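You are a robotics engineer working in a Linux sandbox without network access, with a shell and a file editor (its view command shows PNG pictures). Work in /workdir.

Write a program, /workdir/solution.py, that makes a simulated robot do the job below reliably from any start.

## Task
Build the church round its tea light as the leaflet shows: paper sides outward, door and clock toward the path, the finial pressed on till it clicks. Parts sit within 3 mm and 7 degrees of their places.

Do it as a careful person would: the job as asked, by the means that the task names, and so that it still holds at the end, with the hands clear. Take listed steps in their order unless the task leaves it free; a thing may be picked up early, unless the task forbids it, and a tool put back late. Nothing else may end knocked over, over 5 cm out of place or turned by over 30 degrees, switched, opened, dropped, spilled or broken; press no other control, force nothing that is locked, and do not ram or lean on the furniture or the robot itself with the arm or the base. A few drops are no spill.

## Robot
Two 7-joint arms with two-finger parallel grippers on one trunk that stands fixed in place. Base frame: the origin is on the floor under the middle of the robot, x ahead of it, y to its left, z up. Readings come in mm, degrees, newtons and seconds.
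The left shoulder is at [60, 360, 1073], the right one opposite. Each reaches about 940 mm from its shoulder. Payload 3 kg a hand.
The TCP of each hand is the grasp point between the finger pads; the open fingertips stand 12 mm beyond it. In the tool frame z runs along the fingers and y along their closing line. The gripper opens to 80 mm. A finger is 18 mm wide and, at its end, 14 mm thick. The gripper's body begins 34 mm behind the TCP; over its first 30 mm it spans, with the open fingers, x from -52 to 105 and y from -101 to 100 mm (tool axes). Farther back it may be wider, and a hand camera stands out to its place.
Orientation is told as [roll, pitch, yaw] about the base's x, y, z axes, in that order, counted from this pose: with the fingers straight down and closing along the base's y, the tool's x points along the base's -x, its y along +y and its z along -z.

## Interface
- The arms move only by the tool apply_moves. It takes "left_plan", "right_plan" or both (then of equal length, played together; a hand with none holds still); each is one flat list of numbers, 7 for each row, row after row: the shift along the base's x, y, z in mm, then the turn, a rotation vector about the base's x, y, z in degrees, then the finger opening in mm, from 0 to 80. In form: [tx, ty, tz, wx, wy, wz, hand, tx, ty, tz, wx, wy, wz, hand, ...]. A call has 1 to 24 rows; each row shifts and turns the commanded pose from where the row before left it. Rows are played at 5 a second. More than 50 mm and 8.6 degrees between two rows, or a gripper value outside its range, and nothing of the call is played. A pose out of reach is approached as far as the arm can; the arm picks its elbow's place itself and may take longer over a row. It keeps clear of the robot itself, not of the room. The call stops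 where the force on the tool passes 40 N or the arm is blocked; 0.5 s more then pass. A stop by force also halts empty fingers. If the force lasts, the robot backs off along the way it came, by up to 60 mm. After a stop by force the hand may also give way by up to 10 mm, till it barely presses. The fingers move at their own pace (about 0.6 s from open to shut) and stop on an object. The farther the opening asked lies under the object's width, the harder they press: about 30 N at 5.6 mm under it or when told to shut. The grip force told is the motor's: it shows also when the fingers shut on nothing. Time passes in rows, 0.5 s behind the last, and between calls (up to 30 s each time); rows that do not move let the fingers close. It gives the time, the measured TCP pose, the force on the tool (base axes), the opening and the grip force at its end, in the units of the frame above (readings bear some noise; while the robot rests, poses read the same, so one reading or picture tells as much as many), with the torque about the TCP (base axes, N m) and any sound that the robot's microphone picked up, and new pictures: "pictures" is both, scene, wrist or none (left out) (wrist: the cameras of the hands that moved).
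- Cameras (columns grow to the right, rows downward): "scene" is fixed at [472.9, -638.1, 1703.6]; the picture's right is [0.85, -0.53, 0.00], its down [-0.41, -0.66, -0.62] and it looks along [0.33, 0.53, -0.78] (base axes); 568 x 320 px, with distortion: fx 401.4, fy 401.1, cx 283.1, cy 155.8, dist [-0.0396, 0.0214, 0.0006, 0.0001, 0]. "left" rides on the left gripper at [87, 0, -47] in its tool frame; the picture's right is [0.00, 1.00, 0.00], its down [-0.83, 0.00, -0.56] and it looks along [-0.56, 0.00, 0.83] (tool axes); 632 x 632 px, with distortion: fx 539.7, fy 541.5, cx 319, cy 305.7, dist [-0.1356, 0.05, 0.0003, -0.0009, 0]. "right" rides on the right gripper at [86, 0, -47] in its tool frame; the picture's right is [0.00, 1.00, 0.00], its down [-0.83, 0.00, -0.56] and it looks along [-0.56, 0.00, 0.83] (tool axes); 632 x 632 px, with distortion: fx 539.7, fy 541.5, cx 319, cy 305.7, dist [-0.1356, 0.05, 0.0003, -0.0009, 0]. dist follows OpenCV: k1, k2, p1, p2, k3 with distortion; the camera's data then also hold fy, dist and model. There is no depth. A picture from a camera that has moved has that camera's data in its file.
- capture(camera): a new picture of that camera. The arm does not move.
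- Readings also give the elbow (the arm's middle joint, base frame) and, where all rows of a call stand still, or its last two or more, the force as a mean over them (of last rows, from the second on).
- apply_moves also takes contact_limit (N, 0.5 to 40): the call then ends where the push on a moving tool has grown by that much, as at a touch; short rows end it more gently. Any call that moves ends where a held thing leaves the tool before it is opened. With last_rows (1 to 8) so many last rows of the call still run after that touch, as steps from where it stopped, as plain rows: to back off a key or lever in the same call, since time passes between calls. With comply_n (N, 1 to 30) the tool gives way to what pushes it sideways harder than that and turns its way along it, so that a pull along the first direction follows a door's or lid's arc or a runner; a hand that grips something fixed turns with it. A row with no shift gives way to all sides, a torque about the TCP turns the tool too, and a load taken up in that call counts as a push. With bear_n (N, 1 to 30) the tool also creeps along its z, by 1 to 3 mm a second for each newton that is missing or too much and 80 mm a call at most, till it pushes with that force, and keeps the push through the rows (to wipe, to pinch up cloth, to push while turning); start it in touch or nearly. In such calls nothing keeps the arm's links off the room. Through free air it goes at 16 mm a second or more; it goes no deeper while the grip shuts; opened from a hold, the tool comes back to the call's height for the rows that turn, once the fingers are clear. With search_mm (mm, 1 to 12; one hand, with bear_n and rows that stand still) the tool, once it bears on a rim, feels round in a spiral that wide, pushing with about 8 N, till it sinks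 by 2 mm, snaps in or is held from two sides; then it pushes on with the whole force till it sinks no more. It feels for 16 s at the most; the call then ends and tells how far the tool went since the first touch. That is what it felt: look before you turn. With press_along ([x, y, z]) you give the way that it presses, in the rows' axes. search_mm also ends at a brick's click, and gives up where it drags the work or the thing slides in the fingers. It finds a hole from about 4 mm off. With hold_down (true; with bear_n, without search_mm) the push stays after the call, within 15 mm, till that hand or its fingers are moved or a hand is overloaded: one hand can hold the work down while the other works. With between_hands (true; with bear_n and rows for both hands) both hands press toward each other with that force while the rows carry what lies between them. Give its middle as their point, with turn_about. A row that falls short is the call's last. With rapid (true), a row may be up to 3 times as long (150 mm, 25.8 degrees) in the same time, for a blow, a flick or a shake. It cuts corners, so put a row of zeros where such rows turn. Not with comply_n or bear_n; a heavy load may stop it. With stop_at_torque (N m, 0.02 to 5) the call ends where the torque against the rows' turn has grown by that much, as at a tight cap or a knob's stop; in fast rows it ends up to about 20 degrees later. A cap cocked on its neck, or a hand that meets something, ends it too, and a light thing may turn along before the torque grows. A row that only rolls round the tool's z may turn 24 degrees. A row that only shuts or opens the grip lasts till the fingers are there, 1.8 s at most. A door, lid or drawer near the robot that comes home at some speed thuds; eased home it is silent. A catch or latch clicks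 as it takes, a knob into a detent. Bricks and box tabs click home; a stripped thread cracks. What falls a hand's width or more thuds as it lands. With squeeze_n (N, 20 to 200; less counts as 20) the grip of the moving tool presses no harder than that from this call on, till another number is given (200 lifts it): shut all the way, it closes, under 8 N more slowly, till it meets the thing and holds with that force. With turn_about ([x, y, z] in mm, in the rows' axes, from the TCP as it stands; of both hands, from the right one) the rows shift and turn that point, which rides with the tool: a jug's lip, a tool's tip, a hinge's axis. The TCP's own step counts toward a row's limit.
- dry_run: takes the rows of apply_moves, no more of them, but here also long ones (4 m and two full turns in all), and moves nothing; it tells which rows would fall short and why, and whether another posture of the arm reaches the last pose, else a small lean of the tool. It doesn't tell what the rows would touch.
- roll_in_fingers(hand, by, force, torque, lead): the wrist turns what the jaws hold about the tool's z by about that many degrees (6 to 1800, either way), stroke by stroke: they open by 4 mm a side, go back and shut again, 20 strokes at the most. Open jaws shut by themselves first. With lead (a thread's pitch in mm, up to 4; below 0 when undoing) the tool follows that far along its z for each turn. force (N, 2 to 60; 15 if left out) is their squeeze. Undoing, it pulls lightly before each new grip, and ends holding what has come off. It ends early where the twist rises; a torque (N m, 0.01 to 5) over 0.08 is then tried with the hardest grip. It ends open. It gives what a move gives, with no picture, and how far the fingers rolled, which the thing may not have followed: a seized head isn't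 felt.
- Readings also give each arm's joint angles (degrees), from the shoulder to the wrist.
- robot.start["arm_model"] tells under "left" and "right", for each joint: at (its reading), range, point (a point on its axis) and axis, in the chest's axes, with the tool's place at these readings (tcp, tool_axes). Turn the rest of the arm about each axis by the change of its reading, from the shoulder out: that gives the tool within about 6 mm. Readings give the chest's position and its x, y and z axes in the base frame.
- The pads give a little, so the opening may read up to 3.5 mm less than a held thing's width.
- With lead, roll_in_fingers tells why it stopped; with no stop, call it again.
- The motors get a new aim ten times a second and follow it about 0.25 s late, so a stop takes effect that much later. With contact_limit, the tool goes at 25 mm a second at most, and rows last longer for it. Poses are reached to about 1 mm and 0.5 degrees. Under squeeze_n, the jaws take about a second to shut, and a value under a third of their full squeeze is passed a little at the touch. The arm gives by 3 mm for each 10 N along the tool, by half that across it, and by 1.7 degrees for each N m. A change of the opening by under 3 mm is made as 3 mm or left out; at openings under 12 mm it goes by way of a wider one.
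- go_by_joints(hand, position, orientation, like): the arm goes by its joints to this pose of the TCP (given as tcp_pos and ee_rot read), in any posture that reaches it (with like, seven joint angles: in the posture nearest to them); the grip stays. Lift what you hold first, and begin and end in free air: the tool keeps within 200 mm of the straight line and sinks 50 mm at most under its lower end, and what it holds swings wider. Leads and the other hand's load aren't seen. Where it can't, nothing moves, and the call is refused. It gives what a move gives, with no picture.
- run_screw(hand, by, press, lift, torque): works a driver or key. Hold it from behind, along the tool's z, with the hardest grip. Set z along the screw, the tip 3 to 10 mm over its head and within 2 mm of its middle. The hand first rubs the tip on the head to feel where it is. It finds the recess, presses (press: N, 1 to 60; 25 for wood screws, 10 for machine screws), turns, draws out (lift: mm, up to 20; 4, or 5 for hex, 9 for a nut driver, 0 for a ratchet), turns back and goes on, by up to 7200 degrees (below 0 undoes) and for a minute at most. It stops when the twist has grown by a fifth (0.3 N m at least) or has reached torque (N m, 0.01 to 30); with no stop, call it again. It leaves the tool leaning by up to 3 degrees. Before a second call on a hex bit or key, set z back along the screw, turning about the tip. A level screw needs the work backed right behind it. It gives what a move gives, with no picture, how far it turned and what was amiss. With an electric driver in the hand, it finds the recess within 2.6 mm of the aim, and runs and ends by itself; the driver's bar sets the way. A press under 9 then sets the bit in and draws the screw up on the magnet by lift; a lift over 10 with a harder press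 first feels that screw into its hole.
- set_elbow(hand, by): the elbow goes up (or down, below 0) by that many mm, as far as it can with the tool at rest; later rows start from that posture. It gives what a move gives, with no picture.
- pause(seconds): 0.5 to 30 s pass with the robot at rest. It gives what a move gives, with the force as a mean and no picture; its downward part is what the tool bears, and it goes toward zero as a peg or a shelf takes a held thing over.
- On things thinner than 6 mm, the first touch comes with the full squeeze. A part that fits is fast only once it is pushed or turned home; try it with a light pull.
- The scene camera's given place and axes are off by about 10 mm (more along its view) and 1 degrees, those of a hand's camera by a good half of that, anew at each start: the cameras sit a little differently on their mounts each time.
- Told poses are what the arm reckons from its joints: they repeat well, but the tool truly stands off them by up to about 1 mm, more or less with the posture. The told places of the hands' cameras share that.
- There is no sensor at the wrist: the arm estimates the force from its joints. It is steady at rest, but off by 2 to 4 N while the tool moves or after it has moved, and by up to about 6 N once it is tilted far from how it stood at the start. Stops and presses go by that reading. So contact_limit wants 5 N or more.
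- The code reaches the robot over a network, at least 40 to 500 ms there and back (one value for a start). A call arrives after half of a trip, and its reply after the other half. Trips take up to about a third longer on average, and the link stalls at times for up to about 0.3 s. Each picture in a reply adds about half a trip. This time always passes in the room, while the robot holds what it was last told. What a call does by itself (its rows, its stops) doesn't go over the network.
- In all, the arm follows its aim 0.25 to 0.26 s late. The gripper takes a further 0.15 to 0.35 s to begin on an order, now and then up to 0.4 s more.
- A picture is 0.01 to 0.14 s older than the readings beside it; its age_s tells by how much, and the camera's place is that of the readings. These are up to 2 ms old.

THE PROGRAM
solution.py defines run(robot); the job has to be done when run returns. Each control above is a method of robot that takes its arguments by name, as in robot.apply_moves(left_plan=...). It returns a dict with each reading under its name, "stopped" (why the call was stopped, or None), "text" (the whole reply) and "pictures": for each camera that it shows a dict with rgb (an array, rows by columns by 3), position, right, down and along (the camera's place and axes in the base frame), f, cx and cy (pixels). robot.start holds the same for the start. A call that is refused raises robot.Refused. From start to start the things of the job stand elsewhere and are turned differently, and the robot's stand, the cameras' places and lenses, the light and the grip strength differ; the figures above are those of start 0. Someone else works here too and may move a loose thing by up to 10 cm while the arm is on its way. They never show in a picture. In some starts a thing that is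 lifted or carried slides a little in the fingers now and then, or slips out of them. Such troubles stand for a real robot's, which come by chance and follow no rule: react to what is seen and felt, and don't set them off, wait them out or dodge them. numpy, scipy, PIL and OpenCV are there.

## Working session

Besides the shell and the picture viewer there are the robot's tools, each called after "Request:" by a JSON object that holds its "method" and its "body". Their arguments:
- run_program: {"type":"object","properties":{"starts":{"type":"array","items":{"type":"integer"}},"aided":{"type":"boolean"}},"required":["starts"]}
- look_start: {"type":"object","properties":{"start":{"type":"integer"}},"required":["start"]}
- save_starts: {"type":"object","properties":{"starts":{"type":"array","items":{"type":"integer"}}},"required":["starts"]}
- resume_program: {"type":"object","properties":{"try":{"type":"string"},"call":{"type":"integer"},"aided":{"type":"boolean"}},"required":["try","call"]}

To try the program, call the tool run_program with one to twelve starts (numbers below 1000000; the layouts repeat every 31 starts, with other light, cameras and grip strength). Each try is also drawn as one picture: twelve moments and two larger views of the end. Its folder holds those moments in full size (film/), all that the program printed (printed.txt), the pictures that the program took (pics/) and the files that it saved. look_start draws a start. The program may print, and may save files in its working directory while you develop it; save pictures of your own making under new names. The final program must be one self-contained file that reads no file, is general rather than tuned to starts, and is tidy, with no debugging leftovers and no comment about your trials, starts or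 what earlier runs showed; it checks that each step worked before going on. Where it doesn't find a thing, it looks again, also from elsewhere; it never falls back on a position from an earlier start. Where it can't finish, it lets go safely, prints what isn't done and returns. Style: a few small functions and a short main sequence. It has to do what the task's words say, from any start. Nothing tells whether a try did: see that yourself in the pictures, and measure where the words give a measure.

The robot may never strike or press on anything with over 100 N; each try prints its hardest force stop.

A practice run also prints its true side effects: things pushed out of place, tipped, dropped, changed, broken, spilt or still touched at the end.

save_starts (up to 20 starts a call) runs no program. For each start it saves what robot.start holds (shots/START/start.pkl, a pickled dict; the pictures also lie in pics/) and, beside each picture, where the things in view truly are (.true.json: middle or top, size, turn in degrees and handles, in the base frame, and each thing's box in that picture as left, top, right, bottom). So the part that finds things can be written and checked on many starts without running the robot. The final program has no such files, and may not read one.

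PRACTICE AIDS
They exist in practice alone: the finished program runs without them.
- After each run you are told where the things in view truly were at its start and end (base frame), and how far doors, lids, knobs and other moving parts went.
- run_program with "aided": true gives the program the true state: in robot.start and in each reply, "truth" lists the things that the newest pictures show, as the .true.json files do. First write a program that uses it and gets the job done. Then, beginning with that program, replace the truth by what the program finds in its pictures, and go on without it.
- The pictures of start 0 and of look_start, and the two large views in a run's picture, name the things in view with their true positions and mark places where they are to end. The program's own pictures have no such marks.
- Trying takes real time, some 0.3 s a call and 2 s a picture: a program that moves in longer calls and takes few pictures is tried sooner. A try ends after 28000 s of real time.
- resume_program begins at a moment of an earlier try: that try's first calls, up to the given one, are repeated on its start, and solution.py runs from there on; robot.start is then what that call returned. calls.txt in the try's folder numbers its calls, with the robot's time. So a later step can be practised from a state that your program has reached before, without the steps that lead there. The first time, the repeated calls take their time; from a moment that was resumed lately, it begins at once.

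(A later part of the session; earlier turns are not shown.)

```bash
cd /workdir && cat src/p7_bench.py
```

```text
# ---------------------------------------------------------------- the things on the table

Grip = collections.namedtuple("Grip", "pose width cost")
UPRIGHT = [np.eye(4)]


def grips(width, height, tilts, yaws=(0,), out=0.0, y=0.0, cost=0.0):
    """Tool poses on a part. The wrist leans away from the camera for a positive tilt, and out shifts it that way."""
    return [Grip(pose((0, y, 0), yaw=yaw) @ pose((np.copysign(out, tilt), 0, height), pitch=tilt) @ DOWN,
                 width, cost + (tilt / 60) ** 2) for yaw in yaws for tilt in tilts]


class Thing:
    """Something on the table. Its pose T is None while it is unknown or in a hand; on is what it rides on.
    A part goes depth deep into its seat, a pose on the base, which is measured on the thing named anchor."""

    def __init__(self, name, shape, turns=1, grips=(), seat=None, depth=8, anchor="base", rests=UPRIGHT):
        self.name, self.shape, self.grips, self.rests = name, shape, grips, rests
        self.seat, self.depth, self.anchor = seat, depth, anchor
        self.turns = np.array([pose(yaw=360 * i / turns) for i in range(turns)])
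        self.flat = shape in (WALL, BLUE_GABLE, DOOR_GABLE)
        self.T, self.on, self.last, self.lost, self.done, self.misses = None, None, None, False, False, 0


def kit():
    """The parts in the leaflet's order."""
    two, four, tilts = (0, 180), (0, 90, 180, 270), (0, -15, 15, -30, 30, 45)
    wall = (grips(6, 57, (0, -15, 15), two) + grips(6, 61, (-30, 30), two, 27.5) + grips(6, 60, (-40, 40), two, 24)
            + grips(6, 60, (50,), two, 21))
    gable = grips(6, 98, tilts[:5], two) + grips(6, 92, (-45, -38, 38, 45, 52, 60), two, 10)
    tree = grips(36, 48, (-35, 35), out=3) + grips(36, 44, (-40, 40, -45, 45, 50))
    return [
        Thing("tea light", TEA_LIGHT, 24, grips(38, 21.5, (0,)) + grips(38, 23, tilts[1:]), pose((0, 0, 13))),
        Thing("first window wall", WALL, 1, wall, pose((48, 0, 20), yaw=90), 62),
        Thing("second window wall", WALL, 1, wall, pose((-48, 0, 20), yaw=-90), 62),
        Thing("blue window gable", BLUE_GABLE, 1, gable, pose((0, 52, 20), yaw=180), 62),
        Thing("red door gable", DOOR_GABLE, 1, gable, pose((0, -52, 20)), 62),
        Thing("roof", ROOF, 1, grips(34, 75, tilts, (90, 270), y=STUB), pose((0, 0, 85)), 12),
        Thing("clock block", CLOCK, 1, grips(34, 19, tilts + (60,), four), pose((0, STUB, 168)), anchor="roof"),
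        Thing("belfry", BELFRY, 4, grips(34, 38, tilts + (60,)), pose((0, STUB, 198)), anchor="clock block"),
        Thing("spire", SPIRE, 4, grips(34, 17, (-30, 30, 35, 40, 45), out=9), pose((0, STUB, 238)), anchor="belfry"),
        Thing("finial", FINIAL, 24, grips(19, 18, (-90, -75, -60, -45, -20, 20, 45), out=6.5), pose((0, STUB, 293)),
              anchor="spire", rests=[pose((0, 0, 9), pitch=94) @ pose((0, 0, -15))] + UPRIGHT),
        Thing("first tree", TREE, 24, tree, pose((98, -30, 13))),
        Thing("second tree", TREE, 24, tree, pose((-98, -30, 13)))]


class Bench:
    """The arms, and all that is known of the table."""

    def __init__(self, robot):
        self.arms = [Arm(robot, "right"), Arm(robot, "left")]
        self.parts, self.base, self.holder = kit(), Thing("base", BASE), Thing("wall holder", HOLDER)
        self.things = [self.base, self.holder] + self.parts
        self.table, self.lookouts, self.places, self.clicked = 1000.0, {}, [], False

    def named(self, name):
        return next(thing for thing in self.things if thing.name == name)

    def other(self, arm):
        return self.arms[arm is self.arms[0]]

    def standing(self, *but):
        return [(thing.shape, thing.T) for thing in self.things if thing.T is not None and thing not in but]

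    def around(self, *but):
        """All that may hide something in a picture."""
        return self.standing(*but) + [(arm.load.shape, arm.tool @ arm.hold) for arm in self.arms if arm.load]

    def riders(self, thing):
        return [rider for rider in self.things if rider.on is thing and rider.T is not None]

    def whole(self, thing):
        """A thing's shape with all that rides on it. At first the holder is taken to be full."""
        if thing is self.holder and thing.T is None:
            return HOLDER.bearing([(WALL, pose((0, y, 6))) for y in SLOTS])
        return thing.shape.bearing([(rider.shape, inv(thing.T) @ rider.T) for rider in self.riders(thing)])

    def room(self, *but):
        return Room(self.table, self.standing(*but))

    def airspace(self):
        """The room for travel, in which the whole table counts as crowded with things of unknown place."""
        return Room(self.table + 125, self.standing())

    def shift(self, thing, T):
        """Note a thing's new pose; what rides on it goes along."""
        for rider in self.riders(thing):
            rider.T = T @ inv(thing.T) @ rider.T
        thing.T, thing.last, thing.lost = T, carry(T, thing.shape.middle), False


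# ---------------------------------------------------------------- moving about and looking

LOOKOUT = pose((560, 0, 1300), pitch=8) @ DOWN
EYE = np.array([[87.0, 0, -47]])


def posture_of(arm, tool):
    return arm.chain.solve(tool[None])[0][0]


def swing_over(arm, room, posture, opening=None):
    """Go up till the hand is clear, set the fingers, swing over, and come down into the posture."""
    above = clearing(arm, room, arm.joints)[0][2, 3] - arm.chain.forward(arm.joints[None])[0][0, 2, 3]
    if above > 1:
        arm.go(raised(arm.aim, above))
    if opening is not None:
        arm.set_grip(opening)
    for step in route(arm, room, clearing(arm, room, posture)[1]):
        arm.swing(step)
    goal = arm.chain.forward(posture[None])[0][0]
    if gap(arm.tool, goal)[0] > 4:
        arm.descend(goal)


def park(bench, arm):
    if not arm.parked:
        swing_over(arm, bench.airspace(), posture_of(arm, pose((330, arm.side * 520, 1300)) @ DOWN))
        arm.parked = True


def travel(bench, arm, posture, opening=None):
    """Bring one arm into a posture, with the other one out of its way."""
    park(bench, bench.other(arm))
    arm.parked = False
    swing_over(arm, bench.airspace(), posture, opening)


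def look_along(bench, bearing):
    """The picture from high up along a bearing, in degrees from straight ahead."""
    if bearing not in bench.lookouts:
        arm = bench.arms[bearing > 0]
        travel(bench, arm, posture_of(arm, pose(yaw=bearing) @ LOOKOUT))
        bench.lookouts[bearing] = arm.look()
    return bench.lookouts[bearing]


def sights(point, distance, tilts=(0, -25, 25), yaws=range(0, 360, 20)):
    """Tool poses from which the hand's camera looks at a point."""
    back = pose((0.56 * distance - 87, 0, 47 - 0.83 * distance))
    return np.array([pose(point, 0, tilt, yaw) @ DOWN @ back for tilt in tilts for yaw in yaws])


def look_at(bench, point, distance, worth):
    """A picture of a point, from the place in reach that the function worth rates best; none if there is none."""
    tools, room, options = sights(point, distance), bench.airspace(), []
    worths = np.array([worth(eye) for eye in spread(tools, EYE)[:, 0]])
    for arm in (arm for arm in bench.arms if arm.calibrated):
        cost, postures = rate(arm, room, tools, 80, 0)
        cost += arm.parked + 3 * bool(arm.load) - 6 * worths + np.where(room.blocks(arm, postures, 12), np.inf, 0)
        options.append((cost.min(), arm, postures[cost.argmin()]))
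    cost, arm, posture = min(options, key=first)
    if cost == np.inf:
        return []
    travel(bench, arm, posture, None if arm.load else 80)
    return [arm.look()]


def look_from(bench, side, point, distance):
    return look_at(bench, point, distance, lambda eye: unit(eye - point) @ unit(side))


def slant(point):
    """The side from which the robot sees a point at half a right angle."""
    return UP - unit(point * [1, 1, 0])


# ---------------------------------------------------------------- the survey

TIP = np.array([10.0, 0, 3])


def find_base(bench):
    for bearing in (-8, -28, -48, -68, 8, 28, 48, 68):
        view = look_along(bench, bearing)
        middle = view.ground([view.centre], 900)[0]
        for level in (0, 30, -30, 60, -60):
            for merit, T in find([view], BASE, UPRIGHT, 1, middle + level * UP, 300, [], 1, rise=15):
                note("base", "base", [view], BASE, T, [], share=merit)
                if merit > 0.6 and view.inside(view.project(T[None, :3, 3]), 130)[0]:
                    bench.base.T, bench.table = T, T[2, 3]
                    return
    raise Trouble("the church's base is nowhere to be seen")


def find_leaflets(bench, views):
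    """Note the boards that stand behind the work, leaning away from the robot."""
    centre = bench.base.T[:3, 3]
    bench.things = [thing for thing in bench.things if thing.shape is not LEAFLET]
    for merit, T in find(views, LEAFLET, UPRIGHT, 1, centre, 700, bench.standing(), 5, 1):
        away = unit(T[:2, 3] - centre[:2]) + unit(T[:2, 3])
        note("leaflet", "", merit=merit, at=T[:2, 3], facing=T[:2, 1] @ unit(away), parts=likeness(views, LEAFLET, T, bench.standing()))
        if merit > 0.4 and T[:2, 1] @ unit(away) > 0.7:
            bench.things.append(Thing("leaflet", LEAFLET))
            bench.things[-1].T = T


def base_in(view, T):
    """The base's pose in the frame of a camera that has not been measured yet."""
    pivot, twists = pose(BASE.middle), grid((25, 25, 20, 0, 0, 3), (2.5, 2.5, 4, 1, 1, 1.5))
    starts = search([view], BASE, [T], pivot, twists, 3)
    T, share = best_fit([view], BASE, starts, pivot, (3, 3, 3, 1, 1, 1), (), (8, 6, 4, 3, 2, 2))
    note("cal", "base", [view], BASE, T, [], share=share)
    return inv(view.camera) @ T


def tips_in(view, opening):
    """The point between the fingertips in the camera's frame, and the share of their edges that was found."""
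    shape, view.blinds = tip_shape(opening), []
    starts = search([view], shape, [view.tool], pose(TIP), grid((3, 3, 3, 0, 0, 0), 0.5), 1.5, (), 2)
    T, share = best_fit([view], shape, starts, pose(TIP), (3, 3, 3, 0.2, 0.2, 0.2), (), (4, 3, 2, 2))
    note("tips", "tips", [view], shape, T, [], share=share)
    return carry(inv(view.camera) @ T, TIP), share


def adjust_mount(bench, arm, views, bases, tips):
    """Set the camera's mount and the base's pose so that all that was seen agrees; False if it cannot."""
    def unpack(x):
        return arm.mount @ twist(x[:6]), bench.base.T @ twist(np.r_[x[6:9], 0, 0, x[9]])

    def misses(x):
        mount, T = unpack(x)
        rows = [untwist(inv(T) @ view.tool @ mount @ seen) * [1, 1, 1, 3, 3, 3] for view, seen in zip(views, bases)]
        rows += [2 * (carry(mount, tip) - TIP) for tip in tips]
        return np.concatenate(rows + [x[:6] / 30, [x[8] * bench.other(arm).calibrated]])

    result = least_squares(misses, np.zeros(10), loss="soft_l1")
    note("mount", arm.name, x=result.x, worst=abs(result.fun[:-7]).max())
    if abs(result.fun[:-7]).max() > 3:
        return False
    arm.mount[:], bench.base.T = unpack(result.x)
    bench.table = bench.base.T[2, 3]
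    return True


def calibrate(bench, arm):
    """Measure how the hand's camera sits on its mount, on the base from several sides and on the fingertips."""
    tools = sights(bench.base.T[:3, 3] + 40 * UP, 280)
    cost, postures = rate(arm, bench.airspace(), tools, 80, 0)
    if (cost < 2).sum() < 6:
        return
    chosen, views = [cost.argmin()], []
    for _ in range(3):
        apart = np.min([np.linalg.norm((tools - tools[i])[:, :3, :3] * [1, 0, 3], axis=(1, 2)) for i in chosen], 0)
        chosen.append(np.where(cost < 2, apart - 0.3 * cost, -9).argmax())
    for i in sorted(chosen, key=lambda i: postures[i, 6]):
        travel(bench, arm, postures[i], None if views else 44)
        views.append(arm.look())
    bases = [base_in(view, bench.base.T) for view in views]
    if adjust_mount(bench, arm, views, bases, []):
        tips = [tips_in(view, arm.opening) for view in views]
        adjust_mount(bench, arm, views, bases, [tip for tip, share in tips if share > 0.6])
        arm.calibrated = True


def identify(bench, thing, poses, views):
    """Among poses of a painted part, the one at which its painting shows, or the only one not ruled out."""
    others, mark = bench.around(thing), thing.shape.marks[-1]
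    for attempt in range(6):
        scores = [painted(views, thing.shape, T, others) for T in poses]
        left = [T for T, score in zip(poses, scores) if not 0 <= score < 0.15]
        note("identify", thing.name, scores=scores)
        if max(scores) > 0.5 or len(left) < 2:
            return left[0] if len(left) == 1 else poses[np.argmax(scores)]
        T = sorted(left, key=lambda T: -T[:2, 1] @ T[:2, 3])[attempt % len(left)]
        views = views + look_at(bench, carry(T, mark.middle), 240 + 25 * attempt, lambda eye: unhidden(
            eye, facing(eye, thing.shape, T), others).sum() / len(thing.shape.dots[mark.paint]))
    raise Trouble(f"the front of the {thing.name} is not to be seen")


def empty_slots(bench, thing):
    slots = [bench.holder.T @ pose((0, y, 6), yaw=yaw) for y in SLOTS for yaw in (0, 180)]
    return [slot for slot in slots if all(gap(T, slot)[0] > 16 for _, T in bench.standing(thing, bench.holder))]


def seek(bench, thing, views, centre, radius, least):
    """Find a thing in pictures with a least merit, near a point or, for a wall, in the holder."""
    others = bench.around(thing, *bench.riders(thing))
    if thing.flat:
        slot = identify(bench, thing, empty_slots(bench, thing), views)
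        near = best_views(views, carry(slot, thing.shape.middle), others)
        merit, T = locate(near, thing.shape, [slot], others, (4, 0, 0, 0, 0, 0), (2, 0.3, 0.3, 0.01, 0.01, 0.3))
        along = (inv(slot) @ T)[0, 3]
        found = [(merit, slot @ pose((along if abs(along) > 2 else 0, 0, 0)))]
    else:
        turns = 4 if thing.shape is CLOCK else len(thing.turns)
        found = find(views, bench.whole(thing), thing.rests, turns, np.r_[centre[:2], bench.table], radius, others, 9)
        found = [(merit, T) for merit, T in found
                 if all(np.linalg.norm(carry(T, thing.shape.middle) - carry(at, shape.middle)) > 24 for shape, at in others)]
    note("seek", thing.name, share=found[0][0] if found else 0, rest=[m for m, _ in found[1:2]])
    merit, T = found[0] if found else (0, None)
    if merit < (0.45 if thing.flat or thing is bench.holder else least):
        thing.last = T[:3, 3] if merit > 0.45 else thing.last
        return False
    if thing.shape is CLOCK:
        T = identify(bench, thing, [T @ pose(yaw=yaw) for yaw in (0, 90, 180, 270)], views)
    bench.shift(thing, T)
    thing.on = bench.holder if thing.flat else None
    return True


def hunt(bench, thing):
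    """Look for a thing where it was last, then all round the base."""
    round_base = [(330, 0), (-330, 0), (250, 170), (-250, 170), (450, 100), (-450, 100), (250, -70), (-250, -70)]
    points = [carry(bench.base.T, (x, y, 0)) for x, y in round_base]
    if thing.flat or thing.last is not None:
        last = np.r_[(bench.holder if thing.flat else thing).last[:2], bench.table]
        points = [last] * 2 + sorted(points, key=lambda point: np.linalg.norm(point - last))[:0 if thing.flat else 8]
    for i, point in enumerate(points):
        views = look_from(bench, slant(point) if i % 2 else UP, point, 390)
        if views and seek(bench, thing, views, point, 260, 0.55):
            return
    raise Trouble(f"the {thing.name} is nowhere to be seen")


def survey(bench):
    """Find the base, measure both cameras on it, and find all the rest."""
    for arm in bench.arms:
        arm.go(raised(arm.tool, LOOKOUT[2, 3] - arm.tool[2, 3]), 30)
    find_base(bench)
    bearing = np.degrees(np.arctan2(bench.base.T[1, 3], bench.base.T[0, 3]))
    views = [look_along(bench, side * b) for side in (-1, 1) for b in range(8, 90, 20) if abs(side * b - bearing) < 38]
    find_leaflets(bench, views)
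    for arm in bench.arms[::-1]:
        calibrate(bench, arm)
    if not any(arm.calibrated for arm in bench.arms):
        raise Trouble("no camera could be measured")
    bench.shift(bench.base, bench.base.T)
    find_leaflets(bench, views)
    order = [HOLDER, WALL, DOOR_GABLE, BLUE_GABLE, ROOF, SPIRE, BELFRY, TEA_LIGHT, FINIAL, CLOCK, TREE]
    for thing in sorted([bench.holder] + bench.parts, key=lambda thing: order.index(thing.shape)):
        if not seek(bench, thing, views, bench.base.T[:3, 3], 540, 0.65):
            hunt(bench, thing)
    bench.places = [part.T[:3, 3] for part in bench.parts]


# ---------------------------------------------------------------- measuring anew


def measure(bench, thing, views, span, rise=0):
    """The best pose of a thing within span of where it was, and how well its edges and its paints show there."""
    shape, pivot, others = thing.shape, level_pivot(thing.shape, thing.T), bench.around(thing)
    if thing is bench.holder:
        shape, others = bench.whole(thing), bench.around(thing, *bench.riders(thing))
    turn = 0 if len(thing.turns) > 4 and lean(thing.T) < 20 else min(2 * span, 40 * span / np.ptp(shape.corners))
    starts = search(views, shape, [thing.T], pivot, grid((span, span, rise, 0, 0, turn), (1, 1, 2, 1, 1, 2)), 2, others)
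    T, share = best_fit(views, shape, [thing.T] + starts, pivot, (3, 3, 0.3, 0.01, 0.01, 3), others)
    paint = likeness(views, shape, T, others)[0]
    note("measure", thing.name, views, shape, T, others, share=share, paint=paint, step=gap(thing.T, T))
    return T, share, paint


def refit(bench, thing, views, span, least):
    """Measure a thing anew. It is lost if less than a least share of its edges shows; each miss asks for less."""
    T, share, paint = measure(bench, thing, views, span)
    if (paint if thing.shape is TREE else share) < least * 0.85 ** thing.misses:
        thing.misses += 1
        raise Lost(f"the {thing.name} is not where it was", thing, thing.on or thing)
    bench.shift(thing, T)


def settled(bench, thing, views):
    """Whether a part stands where it was put. Doubt is met with more pictures."""
    middle, seen = carry(thing.T, thing.shape.middle), []
    outward = unit((middle - bench.base.T[:3, 3]) * [1, 1, 0])
    for side in (slant(middle) + outward, UP + outward, None):
        if views:
            for span in (0, 4):
                T, share, paint = measure(bench, thing, views, span, 2 * span)
                if share + paint > 1.1 and gap(T, thing.T)[0] < 3.5:
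                    return True
                seen.append((share + paint, T))
        views = [] if side is None else look_from(bench, side, middle, 260)
    merit, T = max(seen, key=first, default=(0, thing.T))
    bench.shift(thing, T)
    thing.lost = merit < 1.1
    return False
```

```bash
cd /workdir && cat src/p8_carry.py src/p9_main.py
```

```text
# ---------------------------------------------------------------- planning a carry

Pick = collections.namedtuple("Pick", "arm grip start posture")
Put = collections.namedtuple("Put", "end posture seated")
PICK_RISE = 65


def spare_room(thing):
    """How far each open finger keeps from a part."""
    return 5 if thing.flat else 8


def depth_of(thing, seated):
    return thing.depth if seated else 12 * thing.flat


def best_carry(bench, room, thing, start, end, seated):
    """The easiest way to take a part from one pose to another in one grip: its cost, the pick and the put."""
    best = (np.inf, None, None)
    for arm in (arm for arm in bench.arms if arm.calibrated):
        picks, pick_tools, pick_postures = grasp_options(arm, room, thing, start, spare_room(thing), PICK_RISE)
        if picks.min() < best[0]:
            puts, put_tools, put_postures = grasp_options(arm, room, thing, end, 3.5, depth_of(thing, seated) + 15)
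            cost = picks + puts + [grip.cost for grip in thing.grips]
            i = cost.argmin()
            hold = inv(thing.grips[i].pose)
            best = min(best, (cost[i], Pick(arm, thing.grips[i], pick_tools[i] @ hold, pick_postures[i]),
                              Put(put_tools[i] @ hold, put_postures[i], seated)), key=first)
    return best


def stands(bench, room, thing):
    """Free places where a part can be stood: for a wall in the holder, else where the kit lay or on the base."""
    if thing.flat:
        return empty_slots(bench, thing)
    places = [(a + b) / 2 for a in bench.places for b in bench.places if np.linalg.norm(a - b) < 200]
    places = list({tuple(np.rint(place[:2] / 35)): np.r_[place[:2], bench.table] for place in places}.values())
    places += list(carry(bench.base.T, [(x, y, 20) for x in (-98, 98) for y in (20, 50)]))
    yaws = [0] if len(thing.turns) > 4 else range(0, 360 // len(thing.turns), 45)
    poses = np.array([pose(place, yaw=yaw) for place in places for yaw in yaws])
    return list(poses[~room.hits(spread(raised(poses, 11), skins(thing.shape.solids, 8)), 14)])


def direct_carry(bench, thing, seat):
    return best_carry(bench, bench.room(thing), thing, thing.T, seat, True)


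def staged_carry(bench, thing, seat):
    """The carry to a stand from which another grip can take the part on to its seat."""
    room, best = bench.room(thing), (np.inf, None, None)
    options = sorted(stands(bench, room, thing), key=lambda T: gap(T, thing.T)[0] + gap(T, seat)[0])
    for tried, stand in enumerate(options):
        onward = best_carry(bench, room, thing, stand, seat, True)[0]
        if onward < best[0]:
            cost, pick_plan, put_plan = best_carry(bench, room, thing, thing.T, stand, False)
            best = min(best, (cost + onward, pick_plan, put_plan), key=first)
        if best[0] < 2 + tried / 2:
            break
    return best


def plan_carry(bench, thing):
    """The next pick and put for a part. It changes places with its like, if that one is easier to bring."""
    twins = [part for part in bench.parts if part.shape is thing.shape and not part.done]
    for planner in (direct_carry, staged_carry):
        cost, pick_plan, put_plan, twin = min(
            ((*planner(bench, twin, bench.base.T @ thing.seat), twin) for twin in twins), key=first)
        if cost < np.inf:
            note("plan", thing.name, arm=pick_plan.arm.name[0], cost=cost, tilt=round(180 - lean(pick_plan.grip.pose)), via=not put_plan.seated)
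            thing.T, twin.T, thing.on, twin.on = twin.T, thing.T, twin.on, thing.on
            thing.last, twin.last = twin.last, thing.last
            return pick_plan, put_plan
    raise Trouble("it is out of reach")


def plan_put(bench, arm, seated):
    """A put for the load as it is held now: into its seat, if that is asked for and in reach, else on a stand."""
    thing, room = arm.load, bench.room()
    ends = [bench.base.T @ thing.seat] if seated else stands(bench, room, thing)
    ends = (np.reshape(ends, (-1, 1, 4, 4)) @ thing.turns).reshape(-1, 4, 4)
    cost, postures = rate(arm, room, ends @ inv(arm.hold), arm.opening + 7, depth_of(thing, seated) + 15)
    cost += np.linalg.norm(ends[:, :3, 3] - thing.last, axis=1) / 100
    note("replan", thing.name, cost=cost.min(initial=np.inf), via=not seated)
    if cost.min(initial=np.inf) < np.inf:
        return Put(ends[cost.argmin()], postures[cost.argmin()], seated)
    if seated:
        return plan_put(bench, arm, False)
    raise Trouble("there is no place to put it")


# ---------------------------------------------------------------- holding

SHOW = pose((450, 0, 1290)) @ DOWN


def squared(tool, T, hold):
    """How a part that is seen at T sits in the fingers, which let it differ from hold only in the pads' plane."""
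    return twist(untwist(inv(tool) @ T @ inv(hold)) * [1, 0, 1, 0, 1, 0]) @ hold


def fit_hold(arm, view, wide):
    """The hold that best explains a picture of the load, and the share of its edges that was found."""
    shape, pivot, starts = arm.load.shape, inv(arm.hold), [arm.tool @ arm.hold]
    fingers = [(hand_shape(round(arm.opening), False), arm.tool)]
    if wide:
        guesses = [arm.tool @ twist(step) @ arm.hold for step in grid((8, 0, 8, 0, 40, 0), (8, 1, 8, 1, 10, 1))]
        starts += search([view], shape, guesses, pivot, grid((4, 0, 4, 0, 5, 0), (1, 1, 1, 1, 2.5, 1)), 2, fingers, 5)
    T, share = best_fit([view], shape, starts, pivot, (3, 0.5, 3, 0.2, 3, 0.2), fingers)
    note("hold", arm.load.name, [view], shape, T, fingers, share=share, step=untwist(inv(arm.tool) @ T @ pivot)[[0, 2, 4]])
    return squared(arm.tool, T, arm.hold), share


def watch_hold(arm, view):
    """Follow a slide of the load by the hand's own camera, which sees walls only edge-on and trees not well."""
    if arm.load.shape is TREE:
        return
    hold, share = fit_hold(arm, view, False)
    if share < 0.62:
        hold, share = max((hold, share + 0.1), fit_hold(arm, view, True), key=lambda pair: pair[1])
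    off = max(gap(inv(hold), inv(arm.hold)))
    if share < 0.45 or off > (5 if arm.load.flat else 7):
        raise Trouble("it has slid in the fingers")
    if share > 0.6 and off > 1 and not arm.load.flat:
        arm.hold = hold


def measure_hold(bench, arm):
    """Measure how the load sits in the fingers; a wall or a tree is shown to the other hand's camera."""
    watcher = bench.other(arm)
    if watcher.calibrated and (arm.load.flat or arm.load.shape is TREE):
        travel(bench, arm, posture_of(arm, SHOW))
        sight = sights(carry(arm.tool @ arm.hold, arm.load.shape.middle), 290, [-50], [-90 * watcher.side])[0]
        watcher.parked = False
        swing_over(watcher, bench.airspace(), posture_of(watcher, sight))
        view = watcher.look()
    else:
        view = arm.look()
    hold, share = fit_hold(arm, view, True)
    keep("shown", arm, view, bench)
    if share > 0.4 and max(gap(inv(hold), inv(arm.hold))) > 1.5:
        arm.hold = hold


# ---------------------------------------------------------------- picking and putting

NEAR_MISSES = (0, 2, -2, 4, -4)


def pick(bench, thing, plan):
    """Measure a part from above, take it and lift it."""
    arm, turn, hold, foot = plan.arm, inv(thing.T) @ plan.start, inv(plan.grip.pose), thing.T[:3, 3]
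    if thing.shape is TREE:
        refit(bench, thing, look_from(bench, slant(foot), foot + 25 * UP, 210), 6, 0.4)
    travel(bench, arm, plan.posture, plan.grip.width + 2 * spare_room(thing))
    view, from_aside = arm.look(), thing.T
    keep("pick", arm, view, bench, thing)
    refit(bench, bench.holder if thing.on is bench.holder else thing, [view], 10, 0.4 if thing.shape is TREE else 0.7)
    if thing.shape is TREE and gap(from_aside, thing.T)[0] < 7:
        thing.T = from_aside
    tool = thing.T @ turn @ plan.grip.pose
    if not all(arm.move(raised(tool, height), 5, contact_limit=8) for height in (45, 6, 0)):
        raise Lost("the fingers met something", thing, thing.on or thing)
    arm.set_grip(0)
    note("grip", thing.name, opening=arm.opening)
    if not -4 < arm.opening - plan.grip.width < 2:
        raise Lost("the fingers did not close on it", thing, thing.on or thing)
    arm.load, arm.hold = thing, squared(arm.tool, thing.T @ turn, hold)
    thing.T, thing.on = None, None
    arm.go(raised(tool, PICK_RISE), 10)


def push_down(arm, level):
    """Go down gently till the tool is at a level or gets no farther; gives how far short it came to rest."""
    short = np.inf
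    for _ in range(4):
        arm.move(raised(arm.aim, level - 2.5 - arm.aim[2, 3]), 3, contact_limit=7)
        before, short = short, arm.tool[2, 3] - level
        note("down", "", short=short, push=arm.push, stop=bool(arm.reply["stopped"]))
        if short < 2 or before - short < 0.7:
            break
    return short


def lower(arm, tool, depth):
    """Line the load up over the mouth of its place, feel through that, and go on till it is depth deep;
    gives how far short it came to rest."""
    for height in (9, 6, 4, 3, 3, 3, 3):
        arm.descend(raised(tool, depth + height))
        if height < 5 and np.linalg.norm(((arm.tool - tool) @ arm.hold)[:2, 3]) < 0.45:
            break
    free = arm.push
    for _ in range(16):
        arm.move(raised(arm.aim, -1), 2)
        if arm.tool[2, 3] < tool[2, 3] + depth - 4:
            note("mouth", "", tries=_, push=arm.push - free)
            return push_down(arm, tool[2, 3])
        if arm.push > free + 6.5:
            break
    note("rim", "", deep=tool[2, 3] + depth - arm.tool[2, 3], push=arm.push - free)
    return max(arm.tool[2, 3] - tool[2, 3], depth - 4)


def insert(bench, arm, plan):
    """Measure the load's place and lower the load into it, feeling round it on a miss; gives the part's pose."""
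    thing, depth = arm.load, depth_of(arm.load, plan.seated)
    anchor = bench.named(thing.anchor) if plan.seated else bench.holder
    place = inv(anchor.T) @ plan.end
    for miss in NEAR_MISSES[:5 if thing.shape is TREE else 3]:
        view = arm.look()
        keep("hover", arm, view, bench)
        watch_hold(arm, view)
        refit(bench, anchor, [view], 4, 0.55)
        end = anchor.T @ place
        tool = pose(miss * np.cross(arm.tool[:3, 1], UP)) @ end @ inv(arm.hold)
        short = lower(arm, tool, depth)
        if short < min(6, depth - 4.5):
            return end
        if short > depth + 2.5:
            break
        arm.go(raised(arm.aim, tool[2, 3] + depth + 15 - arm.aim[2, 3]), 5)
    raise Trouble("it does not go in")


def press(arm, floor, clicks):
    """Push down by small steps till the push is hard, the tool has sunk to the floor, or, which gives True,
    more than so many clicks have been heard."""
    for _ in range(24):
        if arm.clicks > clicks or arm.push > 28 or arm.tool[2, 3] < floor:
            break
        arm.move(raised(arm.aim, -1), 1)
        note("press", "", over=arm.tool[2, 3] - floor, push=arm.push, clicks=arm.clicks)
    arm.move(raised(arm.aim, max(0, arm.push) / 5), 2)
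    return arm.clicks > clicks


def let_go(arm):
    arm.load = None
    arm.set_grip(arm.opening + 9)
    arm.go(raised(arm.aim, 45), 10)


def put(bench, arm, plan):
    """Bring the load to its seat or to a stand, let it go, and see that it stands there."""
    thing, end = arm.load, plan.end
    travel(bench, arm, plan.posture)
    clicks = arm.clicks
    if plan.seated or thing.flat:
        end = insert(bench, arm, plan)
    else:
        push_down(arm, (end @ inv(arm.hold))[2, 3] - 2)
    if thing.shape is FINIAL and plan.seated:
        bench.clicked = press(arm, (end @ inv(arm.hold))[2, 3] - 2, clicks)
    bench.shift(thing, end)
    thing.on = bench.base if plan.seated else bench.holder if thing.flat else None
    let_go(arm)
    view = arm.look()
    keep("placed", arm, view, bench, thing)
    if plan.seated:
        thing.done = settled(bench, thing, [view])


def press_home(bench, finial):
    """Press the finial on with the shut fingers, their tips or their sides, till it clicks."""
    ways = [pose((0, 6, 42)) @ DOWN] + [pose((0, 6, 40), pitch=tilt) @ DOWN for tilt in (-90, 90)]
    tools, options = (finial.T @ finial.turns[:, None] @ np.array(ways)).reshape(-1, 4, 4), []
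    for arm in (arm for arm in bench.arms if arm.calibrated):
        cost, postures = rate(arm, bench.room(finial), tools, 0, 25)
        options.append((cost.min() + arm.parked, arm, tools[cost.argmin()], postures[cost.argmin()]))
    cost, arm, tool, posture = min(options, key=first)
    if cost == np.inf:
        raise Trouble("its top is out of reach")
    travel(bench, arm, posture, 0)
    clicks = arm.clicks
    arm.move(raised(tool, 1), 2, contact_limit=8)
    bench.clicked = press(arm, tool[2, 3] - 3, clicks)
    arm.go(raised(arm.aim, 25), 10)
# ---------------------------------------------------------------- the job


def back_off(bench):
    """After a mishap, bring the hands up, the empty ones open."""
    for arm in bench.arms:
        if not arm.parked:
            if not arm.load:
                arm.set_grip(max(arm.grip, arm.opening + 10))
            arm.move(raised(arm.aim, 30), 10)


def regain(bench, thing):
    """Find a lost thing: a part on its seat, if it was last seen there, else wherever it is."""
    seat = None if thing.seat is None else bench.base.T @ thing.seat
    if seat is not None and np.linalg.norm((carry(seat, thing.shape.middle) - thing.last)[:2]) < 15:
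        bench.shift(thing, seat)
        thing.on, thing.done = bench.base, settled(bench, thing, [])
    if thing.lost:
        thing.on = None if thing.on is bench.base else thing.on
        hunt(bench, thing)


def advance(bench, part, mishaps):
    """Take the next step toward having a part in its seat; mishaps counts those with it so far."""
    loaded = [arm for arm in bench.arms if arm.load]
    lost = [thing for thing in bench.things if thing.lost]
    if lost:
        regain(bench, lost[0])
    elif loaded:
        measure_hold(bench, loaded[0])
        put(bench, loaded[0], plan_put(bench, loaded[0], loaded[0].load is part and mishaps % 2 == 1))
    elif part.done:
        press_home(bench, part)
    else:
        pick_plan, put_plan = plan_carry(bench, part)
        pick(bench, part, pick_plan)
        put(bench, pick_plan.arm, put_plan)


def undone(bench):
    return [part for part in bench.parts if not part.done or (part.shape is FINIAL and not bench.clicked)]


def build(bench):
    """Seat the parts in their order, trying again after a mishap."""
    steps, mishaps = collections.Counter(), collections.Counter()
    while undone(bench):
        part = undone(bench)[0]
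        steps[part] += 1
        try:
            advance(bench, part, mishaps[part])
        except Trouble as trouble:
            note("TROUBLE", part.name, why=str(trouble))
            mishaps[part] += 1
            if mishaps[part] > 6:
                raise Trouble(f"{part.name}: {trouble}") from trouble
            with contextlib.suppress(Lost):
                back_off(bench)
        if steps[part] > 16:
            raise Trouble(f"{part.name}: it does not stay in its place")


def set_down(bench, arm):
    """Lay the load down on a free place where the kit lay."""
    room = bench.room()
    tools = np.array([pose(np.r_[place[:2], bench.table + 20]) @ DOWN for place in bench.places])
    cost, postures = rate(arm, room, tools, 80, 130)
    if cost.min() < np.inf:
        travel(bench, arm, postures[cost.argmin()])
        arm.move(tools[cost.argmin()], 3, contact_limit=7)
        let_go(arm)


def clear_hands(bench):
    for arm in sorted(bench.arms, key=lambda arm: arm.parked):
        with contextlib.suppress(Trouble):
            if arm.load:
                set_down(bench, arm)
    for arm in bench.arms:
        with contextlib.suppress(Trouble):
            park(bench, arm)


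def run(robot):
    bench = Bench(robot)
    try:
        survey(bench)
        build(bench)
    except Trouble as trouble:
        print(f"Not done: {', '.join(part.name for part in undone(bench))} ({trouble}).")
    clear_hands(bench)
```

```bash
cd /workdir && cat x_log.py dev.py sm.py lg.sh nv.py tp.py rp.py t6.py t1.py; ls runs; ls runs/* | head -60
```

```text
import sys,pickle,time,traceback
sys.stdout=open('log.txt','w',buffering=1)
np.set_printoptions(precision=1,suppress=True,linewidth=200)
NOTES=[];KEPT=[];LAST={}
def keep(when,arm,view,bench,thing=None):
    thing=thing or arm.load
    KEPT.append(dict(when=when,name=thing.name,n=len(NOTES),pic=dict(rgb=view.rgb,f=view.focal[0],fy=view.focal[1],cx=view.centre[0],cy=view.centre[1],dist=view.dist),vtool=view.tool,mount=view.mount.copy(),
        tool=arm.tool,hold=arm.hold,opening=arm.opening,arm=arm.name,truth=LAST.get('truth'),things=[(t.name,None if t.T is None else t.T.copy()) for t in bench.things]))
    if when in('hover','shown'):
        T=arm.tool@arm.hold;sh=arm.load.shape;m=carry(T,sh.middle)
        c=[t for t in LAST.get('truth',[]) if 'size' in t and abs(t['size'][2]-np.ptp(sh.corners[:,2]))<1.5]
        if c:
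            t=min(c,key=lambda t:np.linalg.norm(t['centre']-m))
            if abs(t['centre']-m).max()>2.2 or abs(t['tilt']-lean(T))>1.6: print('  SLID',np.round(t['centre']-m,1),'tilt',t['tilt'],round(lean(T)))
    if when=='placed':
        sh=thing.shape;m=carry(thing.T,sh.middle);c=[t for t in LAST.get('truth',[]) if 'size' in t and abs(t['size'][2]-np.ptp(sh.corners[:,2]))<1.5]
        if c:
            t=min(c,key=lambda t:np.linalg.norm(t['centre']-m))
            if abs(t['centre']-m).max()>2.5 or t['tilt']>2: print('  OFF',np.round(t['centre']-m,1),'tilt',t['tilt'])
class Logged:
    def __init__(s,r): s.r=r;s.start=r.start;s.Refused=r.Refused;s.f=open('moves.txt','w',buffering=1);s.n=0;s.seen={};s.t=open('tape.pkl','wb');pickle.dump(dict(r.start),s.t)
    def __getattr__(s,k):
        def call(**a):
            try: r=getattr(s.r,k)(**a)
            except s.Refused: pickle.dump((k,None),s.t);raise
            pickle.dump((k,dict(r)),s.t);s.t.flush();s.n+=1;h=a.get('hand') or a.get('camera') or ('left' if 'left_plan' in a else 'right');LAST['n']=s.n
            print(s.n,k[:5],h,r.get('t'),r.get(h+'_tcp_pos'),r.get(h+'_ee_rot'),r.get(h+'_joint angles'),r.get(h+'_opening'),r.get(h+'_contact_force'),r.get('heard',''),(r['stopped'] or '')[:90],file=s.f)
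            if r.get('heard'): print('  HEARD',r['heard'],s.n)
            if 'out of reach' in r['text']: print('  REACH',s.n)
            if r.get('pictures') and r.get('truth'):
                LAST['truth']=r['truth']
                print('   truth',[(t['name'],t['centre'],t['yaw'],t['tilt']) for t in r['truth'] if 'size' in t and 'tilt' in t],file=s.f)
                for t in r['truth']:
                    if 'size' not in t or 'centre' not in t or t['name'] in('window wall','snowy tree','leaflet'): continue
                    c=np.array(t['centre']);o=s.seen.get(t['name']);inhand=any(np.linalg.norm(c-r[g+'_tcp_pos'])<70 and r[g+'_grip_force']>8 for g in('left','right'))
                    if o is not None and not inhand and np.linalg.norm(o-c)>7: print('  MOVED',t['name'],o,c,'tilt',t.get('tilt'),'call',s.n)
                    s.seen[t['name']]=None if inhand else c
            return r
        return call
def fmt(b): return b if isinstance(b,(str,bool)) else np.round(b,1) if np.ndim(b) else round(float(b),2)
def note(kind,name,views=(),shape=None,T=None,others=(),**k):
    if kind in('plan','replan','TROUBLE'): print(kind,name,LAST.get('n'),*[fmt(b) for b in k.values()])
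    elif kind not in('base','cal','tips','seek','identify','painted') or (k.get('share',1)<.6 and kind!='base'): print(' ',len(NOTES) if views else '',kind,*[fmt(b) for b in k.values()],name if kind=='seek' else '')
    for v in views:
        px=v.edges(shape,T,others)[1]
        im=cv2.resize(np.ascontiguousarray(v.rgb[:,:,::-1]),None,fx=1.5,fy=1.5,interpolation=cv2.INTER_CUBIC)
        for p in px: cv2.circle(im,tuple(np.round(((p+.5)*1.5-.5)*16).astype(int)),14,(255,0,255),-1,cv2.LINE_AA,4)
        cv2.imwrite(f'n{len(NOTES):03d}_{kind}_{name.replace(" ","_")}.jpg',im[::-1,::-1]);NOTES.append(0)
plain_run=run
def run(robot):
    t0=time.process_time()
    try: plain_run(Logged(robot))
    except Exception: print('CRASH',traceback.format_exc()[-700:])
    print('cpu',round(time.process_time()-t0))
    pickle.dump(KEPT,open('kept.pkl','wb'))
import pickle,glob,json,sys,time
import numpy as np, cv2
for f in sorted(glob.glob('/workdir/src/p*.py')): exec(open(f).read(),globals())
np.set_printoptions(precision=2,suppress=True,linewidth=180)
LOG=[]
def note(*a,**k): LOG.append((a[:2],k))
def keep(*a,**k): pass
class R: pass
NAME={'battery tea light':'tea light','church roof':'roof','snowy tree':'tree','church base':'base'}
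def tpose(t):
    if t['name']=='finial' and t['tilt']>20: return pose(list(t['centre'][:2])+[919],pitch=t['tilt'],yaw=t['yaw'])@pose((0,0,-15))
    T=pose(list(t['centre'][:2])+[t['foot_top_z'][0]],yaw=t['yaw'])
    return T@pose((0,-96,0)) if t['name']=='leaflet' else T
def truth_of(s):
    out=[]
    for f in glob.glob(f'/workdir/shots/{s%31}/pics/*.true.json'):
        d=json.load(open(f));d=d if isinstance(d,list) else d['things']
        out+=[t for t in d if 'size' in t and 'yaw' in t and not any(o['name']==t['name'] and o['centre']==t['centre'] for o in out)]
    return out
def blank(s):
    r=R();r.start=pickle.load(open(f'/workdir/shots/{s%31}/start.pkl','rb'));b=Bench(r)
    for a in b.arms: a.calibrated=not(s%31==19 and a.name=='left')
    return b
def layout(s):
    b=blank(s)
    for t in sorted(truth_of(s),key=lambda t:t["name"]!="wall holder"):
        if t['name']=='leaflet': b.things.append(Thing('leaflet',LEAFLET));b.things[-1].T=tpose(t);continue
        for th in b.things:
            if th.T is None and th.name.endswith(NAME.get(t['name'],t['name'])): b.shift(th,tpose(t));th.on=b.holder if th.flat else None;break
    b.table=910.;b.places=[p.T[:3,3] for p in b.parts if p.T is not None]
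    return b
def restore(s,k):
    b=blank(s)
    for t,(n,T) in zip(b.things,k['things']):
        if T is not None: b.shift(t,T)
    b.table=b.base.T[2,3]
    for t in b.parts:
        if t.T is not None: t.on=b.base if gap(t.T,b.base.T@t.seat)[0]<8 else b.holder if t.flat else None
    return b
def kview(k,fingers=True):
    return View(k['pic'],k['vtool'],k['mount'],[(hand_shape(round(k['opening']),False),k['tool'])] if fingers else [])
def draw(v,items,zoom=1,crop=None,half=None):
    im=cv2.resize(np.ascontiguousarray(v.rgb[:,:,::-1]),None,fx=zoom,fy=zoom,interpolation=cv2.INTER_CUBIC)
    for sh,T in items:
        for p in v.edges(sh,T)[1]: cv2.circle(im,tuple(np.round(((p+.5)*zoom-.5)*16).astype(int)),12 if zoom>1.5 else 8,(255,0,255),-1,cv2.LINE_AA,4)
    if crop is not None:
        c=v.project(np.array([crop],float))[0]*zoom;im=cv2.getRectSubPix(im,(2*half,2*half),(round(c[0])+.5,round(c[1])+.5))
    return np.ascontiguousarray(im[::-1,::-1])
def sheet(ims,out='my/a.png',cols=3):
    ims=list(ims)
    while len(ims)%cols: ims.append(ims[0]*0)
    cv2.imwrite(out,np.vstack([np.hstack(ims[i:i+cols]) for i in range(0,len(ims),cols)]))
import sys,glob,re
# short summary of logs: only the unusual lines
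for d in sorted(glob.glob(f'/workdir/runs/{sys.argv[1]}*')):
    if len(sys.argv)>2 and d.split('start')[-1] not in sys.argv[2:]: continue
    out=d.split('/')[-1]+':';cur='';said=None
    for l in open(d+'/log.txt'):
        l=re.sub(r' +',' ',l.rstrip()).replace('[ ','[').replace(' ]',']').replace(' window','')
        w=l.split()
        if not w: continue
        if w[0]=='plan':
            cur=' '.join(w[1:-5])+'@'+w[-5]+w[-4]+w[-2]
            if w[-1]=='True': out+=f'\n  {cur} via';said=cur
            continue
        odd=w[0] in('TROUBLE','replan','SLID','OFF','MOVED','REACH','CRASH','Not','rim','refused','seek','File') or (w[0]=='HEARD' and w[1]!='snap') or 'Error' in l
        if w[0]=='cpu': out+=' cpu'+w[1]
        if w[0]=='HEARD' and w[1]=='snap': out+=' snap'
        if odd:
            if said!=cur: out+='\n  '+cur;said=cur
            if w[0]=='TROUBLE': l='!'+re.sub(r'^TROUBLE [a-z ]*','',l)
            out+=' |'+l.strip()[:100 if w[0]!='Not' else 300].replace('tilt ','t')
    print(out)
for d in "$@"; do echo "== $d"; sed 's/  */ /g; s/\[ /[/g; s/ \]/]/g' runs/$d/log.txt | grep -v "^ mount" | sed 's/ grip / g/; s/ measure / m/; s/ window//; s/ False//; s/ True/!/; s/ hold / h/; s/ down / d/; s/ mouth / u/; s/^plan //; s/\b0\.\([0-9]\)/.\1/g; s/\.0\b//g' | cut -c1-200 | awk '/^ /{printf "%s|",$0;next}{printf "\n%s|",$0}'; echo; done
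import sys,glob,cv2,numpy as np
d=sys.argv[1];size=int(sys.argv[2]);ims=[]
for n in sys.argv[3:]:
    f=sorted(glob.glob(f'runs/{d}/n{int(n):02d}_*')+glob.glob(f'runs/{d}/n{int(n):03d}_*'))[0];im=cv2.resize(cv2.imread(f),(size,size),interpolation=cv2.INTER_AREA)
    cv2.putText(im,f.split('/')[-1][:-4],(5,size-8),0,.6,(0,255,255),2);ims.append(im)
c=2 if len(ims) in(2,4) else min(3,len(ims))
while len(ims)%c: ims.append(ims[0]*0)
cv2.imwrite('my/a.png',np.vstack([np.hstack(ims[i:i+c]) for i in range(0,len(ims),c)]))
import pickle,sys
def tape(d):
    f=open(f'/workdir/runs/{d}/tape.pkl','rb');out=[('start',pickle.load(f))]
    while True:
        try: out.append(pickle.load(f))
        except EOFError: return out
if __name__=='__main__':
    t=tape(sys.argv[1]);h=sys.argv[2]
    for i in range(int(sys.argv[3]),int(sys.argv[4])):
        k,r=t[i];print(i,k[:5],r[h+'_tcp_pos'],r[h+'_ee_rot'],r[h+'_contact_force'],r[h+'_moment'],r[h+'_opening'],bool(r['stopped']))
from dev import *
from tp import tape
class End(BaseException): pass
class Replay:
    class Refused(Exception): pass
    def __init__(s,d): s.t=tape(d);s.start=s.t[0][1];s.n=0
    def __getattr__(s,k):
        def call(**a):
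            s.n+=1
            if s.n>=len(s.t) or s.t[s.n][0]!=k: raise End(f'call {s.n} {k}')
            if s.t[s.n][1] is None: raise s.Refused()
            return s.t[s.n][1]
        return call
from rp import *
for d in sys.argv[1:]:
    r=Replay(d);b=Bench(r);LOG.clear();out=d+':';t0=time.time()
    try: survey(b)
    except (Trouble,End) as e: out+=repr(e)
    tr={}
    for k,x in r.t[:r.n+1]:
        for t in (x or {}).get('truth',[]):
            if 'size' in t: tr[t['name'],tuple(np.round(np.array(t['centre'])/8))]=t
    for th in b.things:
        if th.T is None or th.shape is LEAFLET: continue
        c=[t for t in tr.values() if th.name.endswith(NAME.get(t['name'],t['name']))]
        e=min(np.linalg.norm((carry(th.T,th.shape.middle)-t['centre'])[:2]) for t in c) if c else -1
        if e>2.2: out+=f' {th.name}:{e:.1f}'
    L=[k for a,k in LOG if a[0]=='leaflet'];L=L[len(L)//2:];lt=[tpose(t)[:2,3] for t in tr.values() if t['name']=='leaflet']
    out+='\n  leaf '+' '.join(f"{k['merit']:.2f}{np.round(k['parts'],2)}@{min([np.linalg.norm(k['at']-p) for p in lt]+[999]):.0f}" for k in L if k['facing']>.7 and k['merit']>.25)
    out+='\n  id '+' '.join(f"{max(k['scores']):.2f}" for a,k in LOG if a[0]=='identify')+'  seek '+' '.join(f"{k['share']*100:.0f}" for a,k in LOG if a[0]=='seek')
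    print(out,f'{time.time()-t0:.0f}s',flush=True)
from dev import *
import os
for s in map(int,sys.argv[1:]):
    b=layout(s);out=f'{s}:';t0=time.time()
    for p in b.parts: p.done=p.T is None
    if b.holder.T is None: print(s,'no holder');continue
    for p in b.parts:
        if p.T is None: p.done=True
        if p.T is None: out+=f' {p.name[:3]}?';continue
        try:
            for _ in range(3):
                a,u=plan_carry(b,p);k=LOG[-1][1];out+=f' {p.name[:3]}{a.arm.name[0].upper()}{k["cost"]:.0f}'+('' if u.seated else '>')
                b.shift(p,u.end)
                if u.seated: break
        except Trouble as e: out+=f' {p.name[:3]}XXX';b.shift(p,b.base.T@p.seat)
        p.on=b.base;p.done=True
        if p.shape is FINIAL:
            ways=[pose((0,6,42))@DOWN]+[pose((0,6,40),pitch=t)@DOWN for t in(-90,90)]
            out+=' press'+str(np.round([min(rate(a,b.room(p),p.T@p.turns@w,0,25)[0].min() for a in b.arms if a.calibrated) for w in ways],0))
    print(out,f'{time.time()-t0:.0f}s',flush=True)
002_start1
004_start0
005_start0
006_start0
007_start0
008_start0
008_start19
009_start0
010_start0
010_start1
010_start2
011_start2
011_start3
012_start2
012_start3
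013_start0
014_start31
014_start32
014_start33
014_start34
014_start35
014_start36
014_start37
014_start38
014_start39
014_start40
014_start41
014_start42
015_start46
015_start48
015_start50
015_start52
015_start81
016_start62
016_start63
017_start62
017_start64
017_start65
018_start62
018_start64
018_start65
018_start66
018_start67
018_start68
018_start69
018_start70
018_start71
018_start72
019_start64
020_start64
021_start69
021_start70
022_start64
022_start67
023_start64
024_start63
024_start69
024_start71
024_start72
025_start101
025_start107
025_start108
025_start110
025_start112
025_start113
025_start114
025_start116
025_start119
025_start99
026_start99
runs/002_start1:
pics

runs/004_start0:
calls.txt
film
film.png
leaf0.pkl
leaf1.pkl
leaf2.pkl
leaf3.pkl
leaf4.pkl
leaf5.pkl
leaf6.pkl
pics
printed.txt
solution.py

runs/005_start0:
base_0.pkl
base_1.pkl
base_2.pkl
base_top.pkl
belfry_0.pkl
calls.txt
clock_0.pkl
clock_1.pkl
clock_2.pkl
film
film.png
hold_0.pkl
hold_1.pkl
hold_2.pkl
hold_top.pkl
pics
post_a.pkl
post_b.pkl
printed.txt
roof_0.pkl
roof_1.pkl
roof_2.pkl
solution.py
spire_0.pkl
tea_0.pkl
tree_0.pkl

runs/006_start0:
calls.txt
closed.pkl
film
film.png
hand-90_80.pkl
hand0_20.pkl
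hand0_80.pkl
hand45_80.pkl
hand90_20.pkl
hand90_80.pkl
handpose-90_80.pkl
handpose0_20.pkl
handpose0_80.pkl
```

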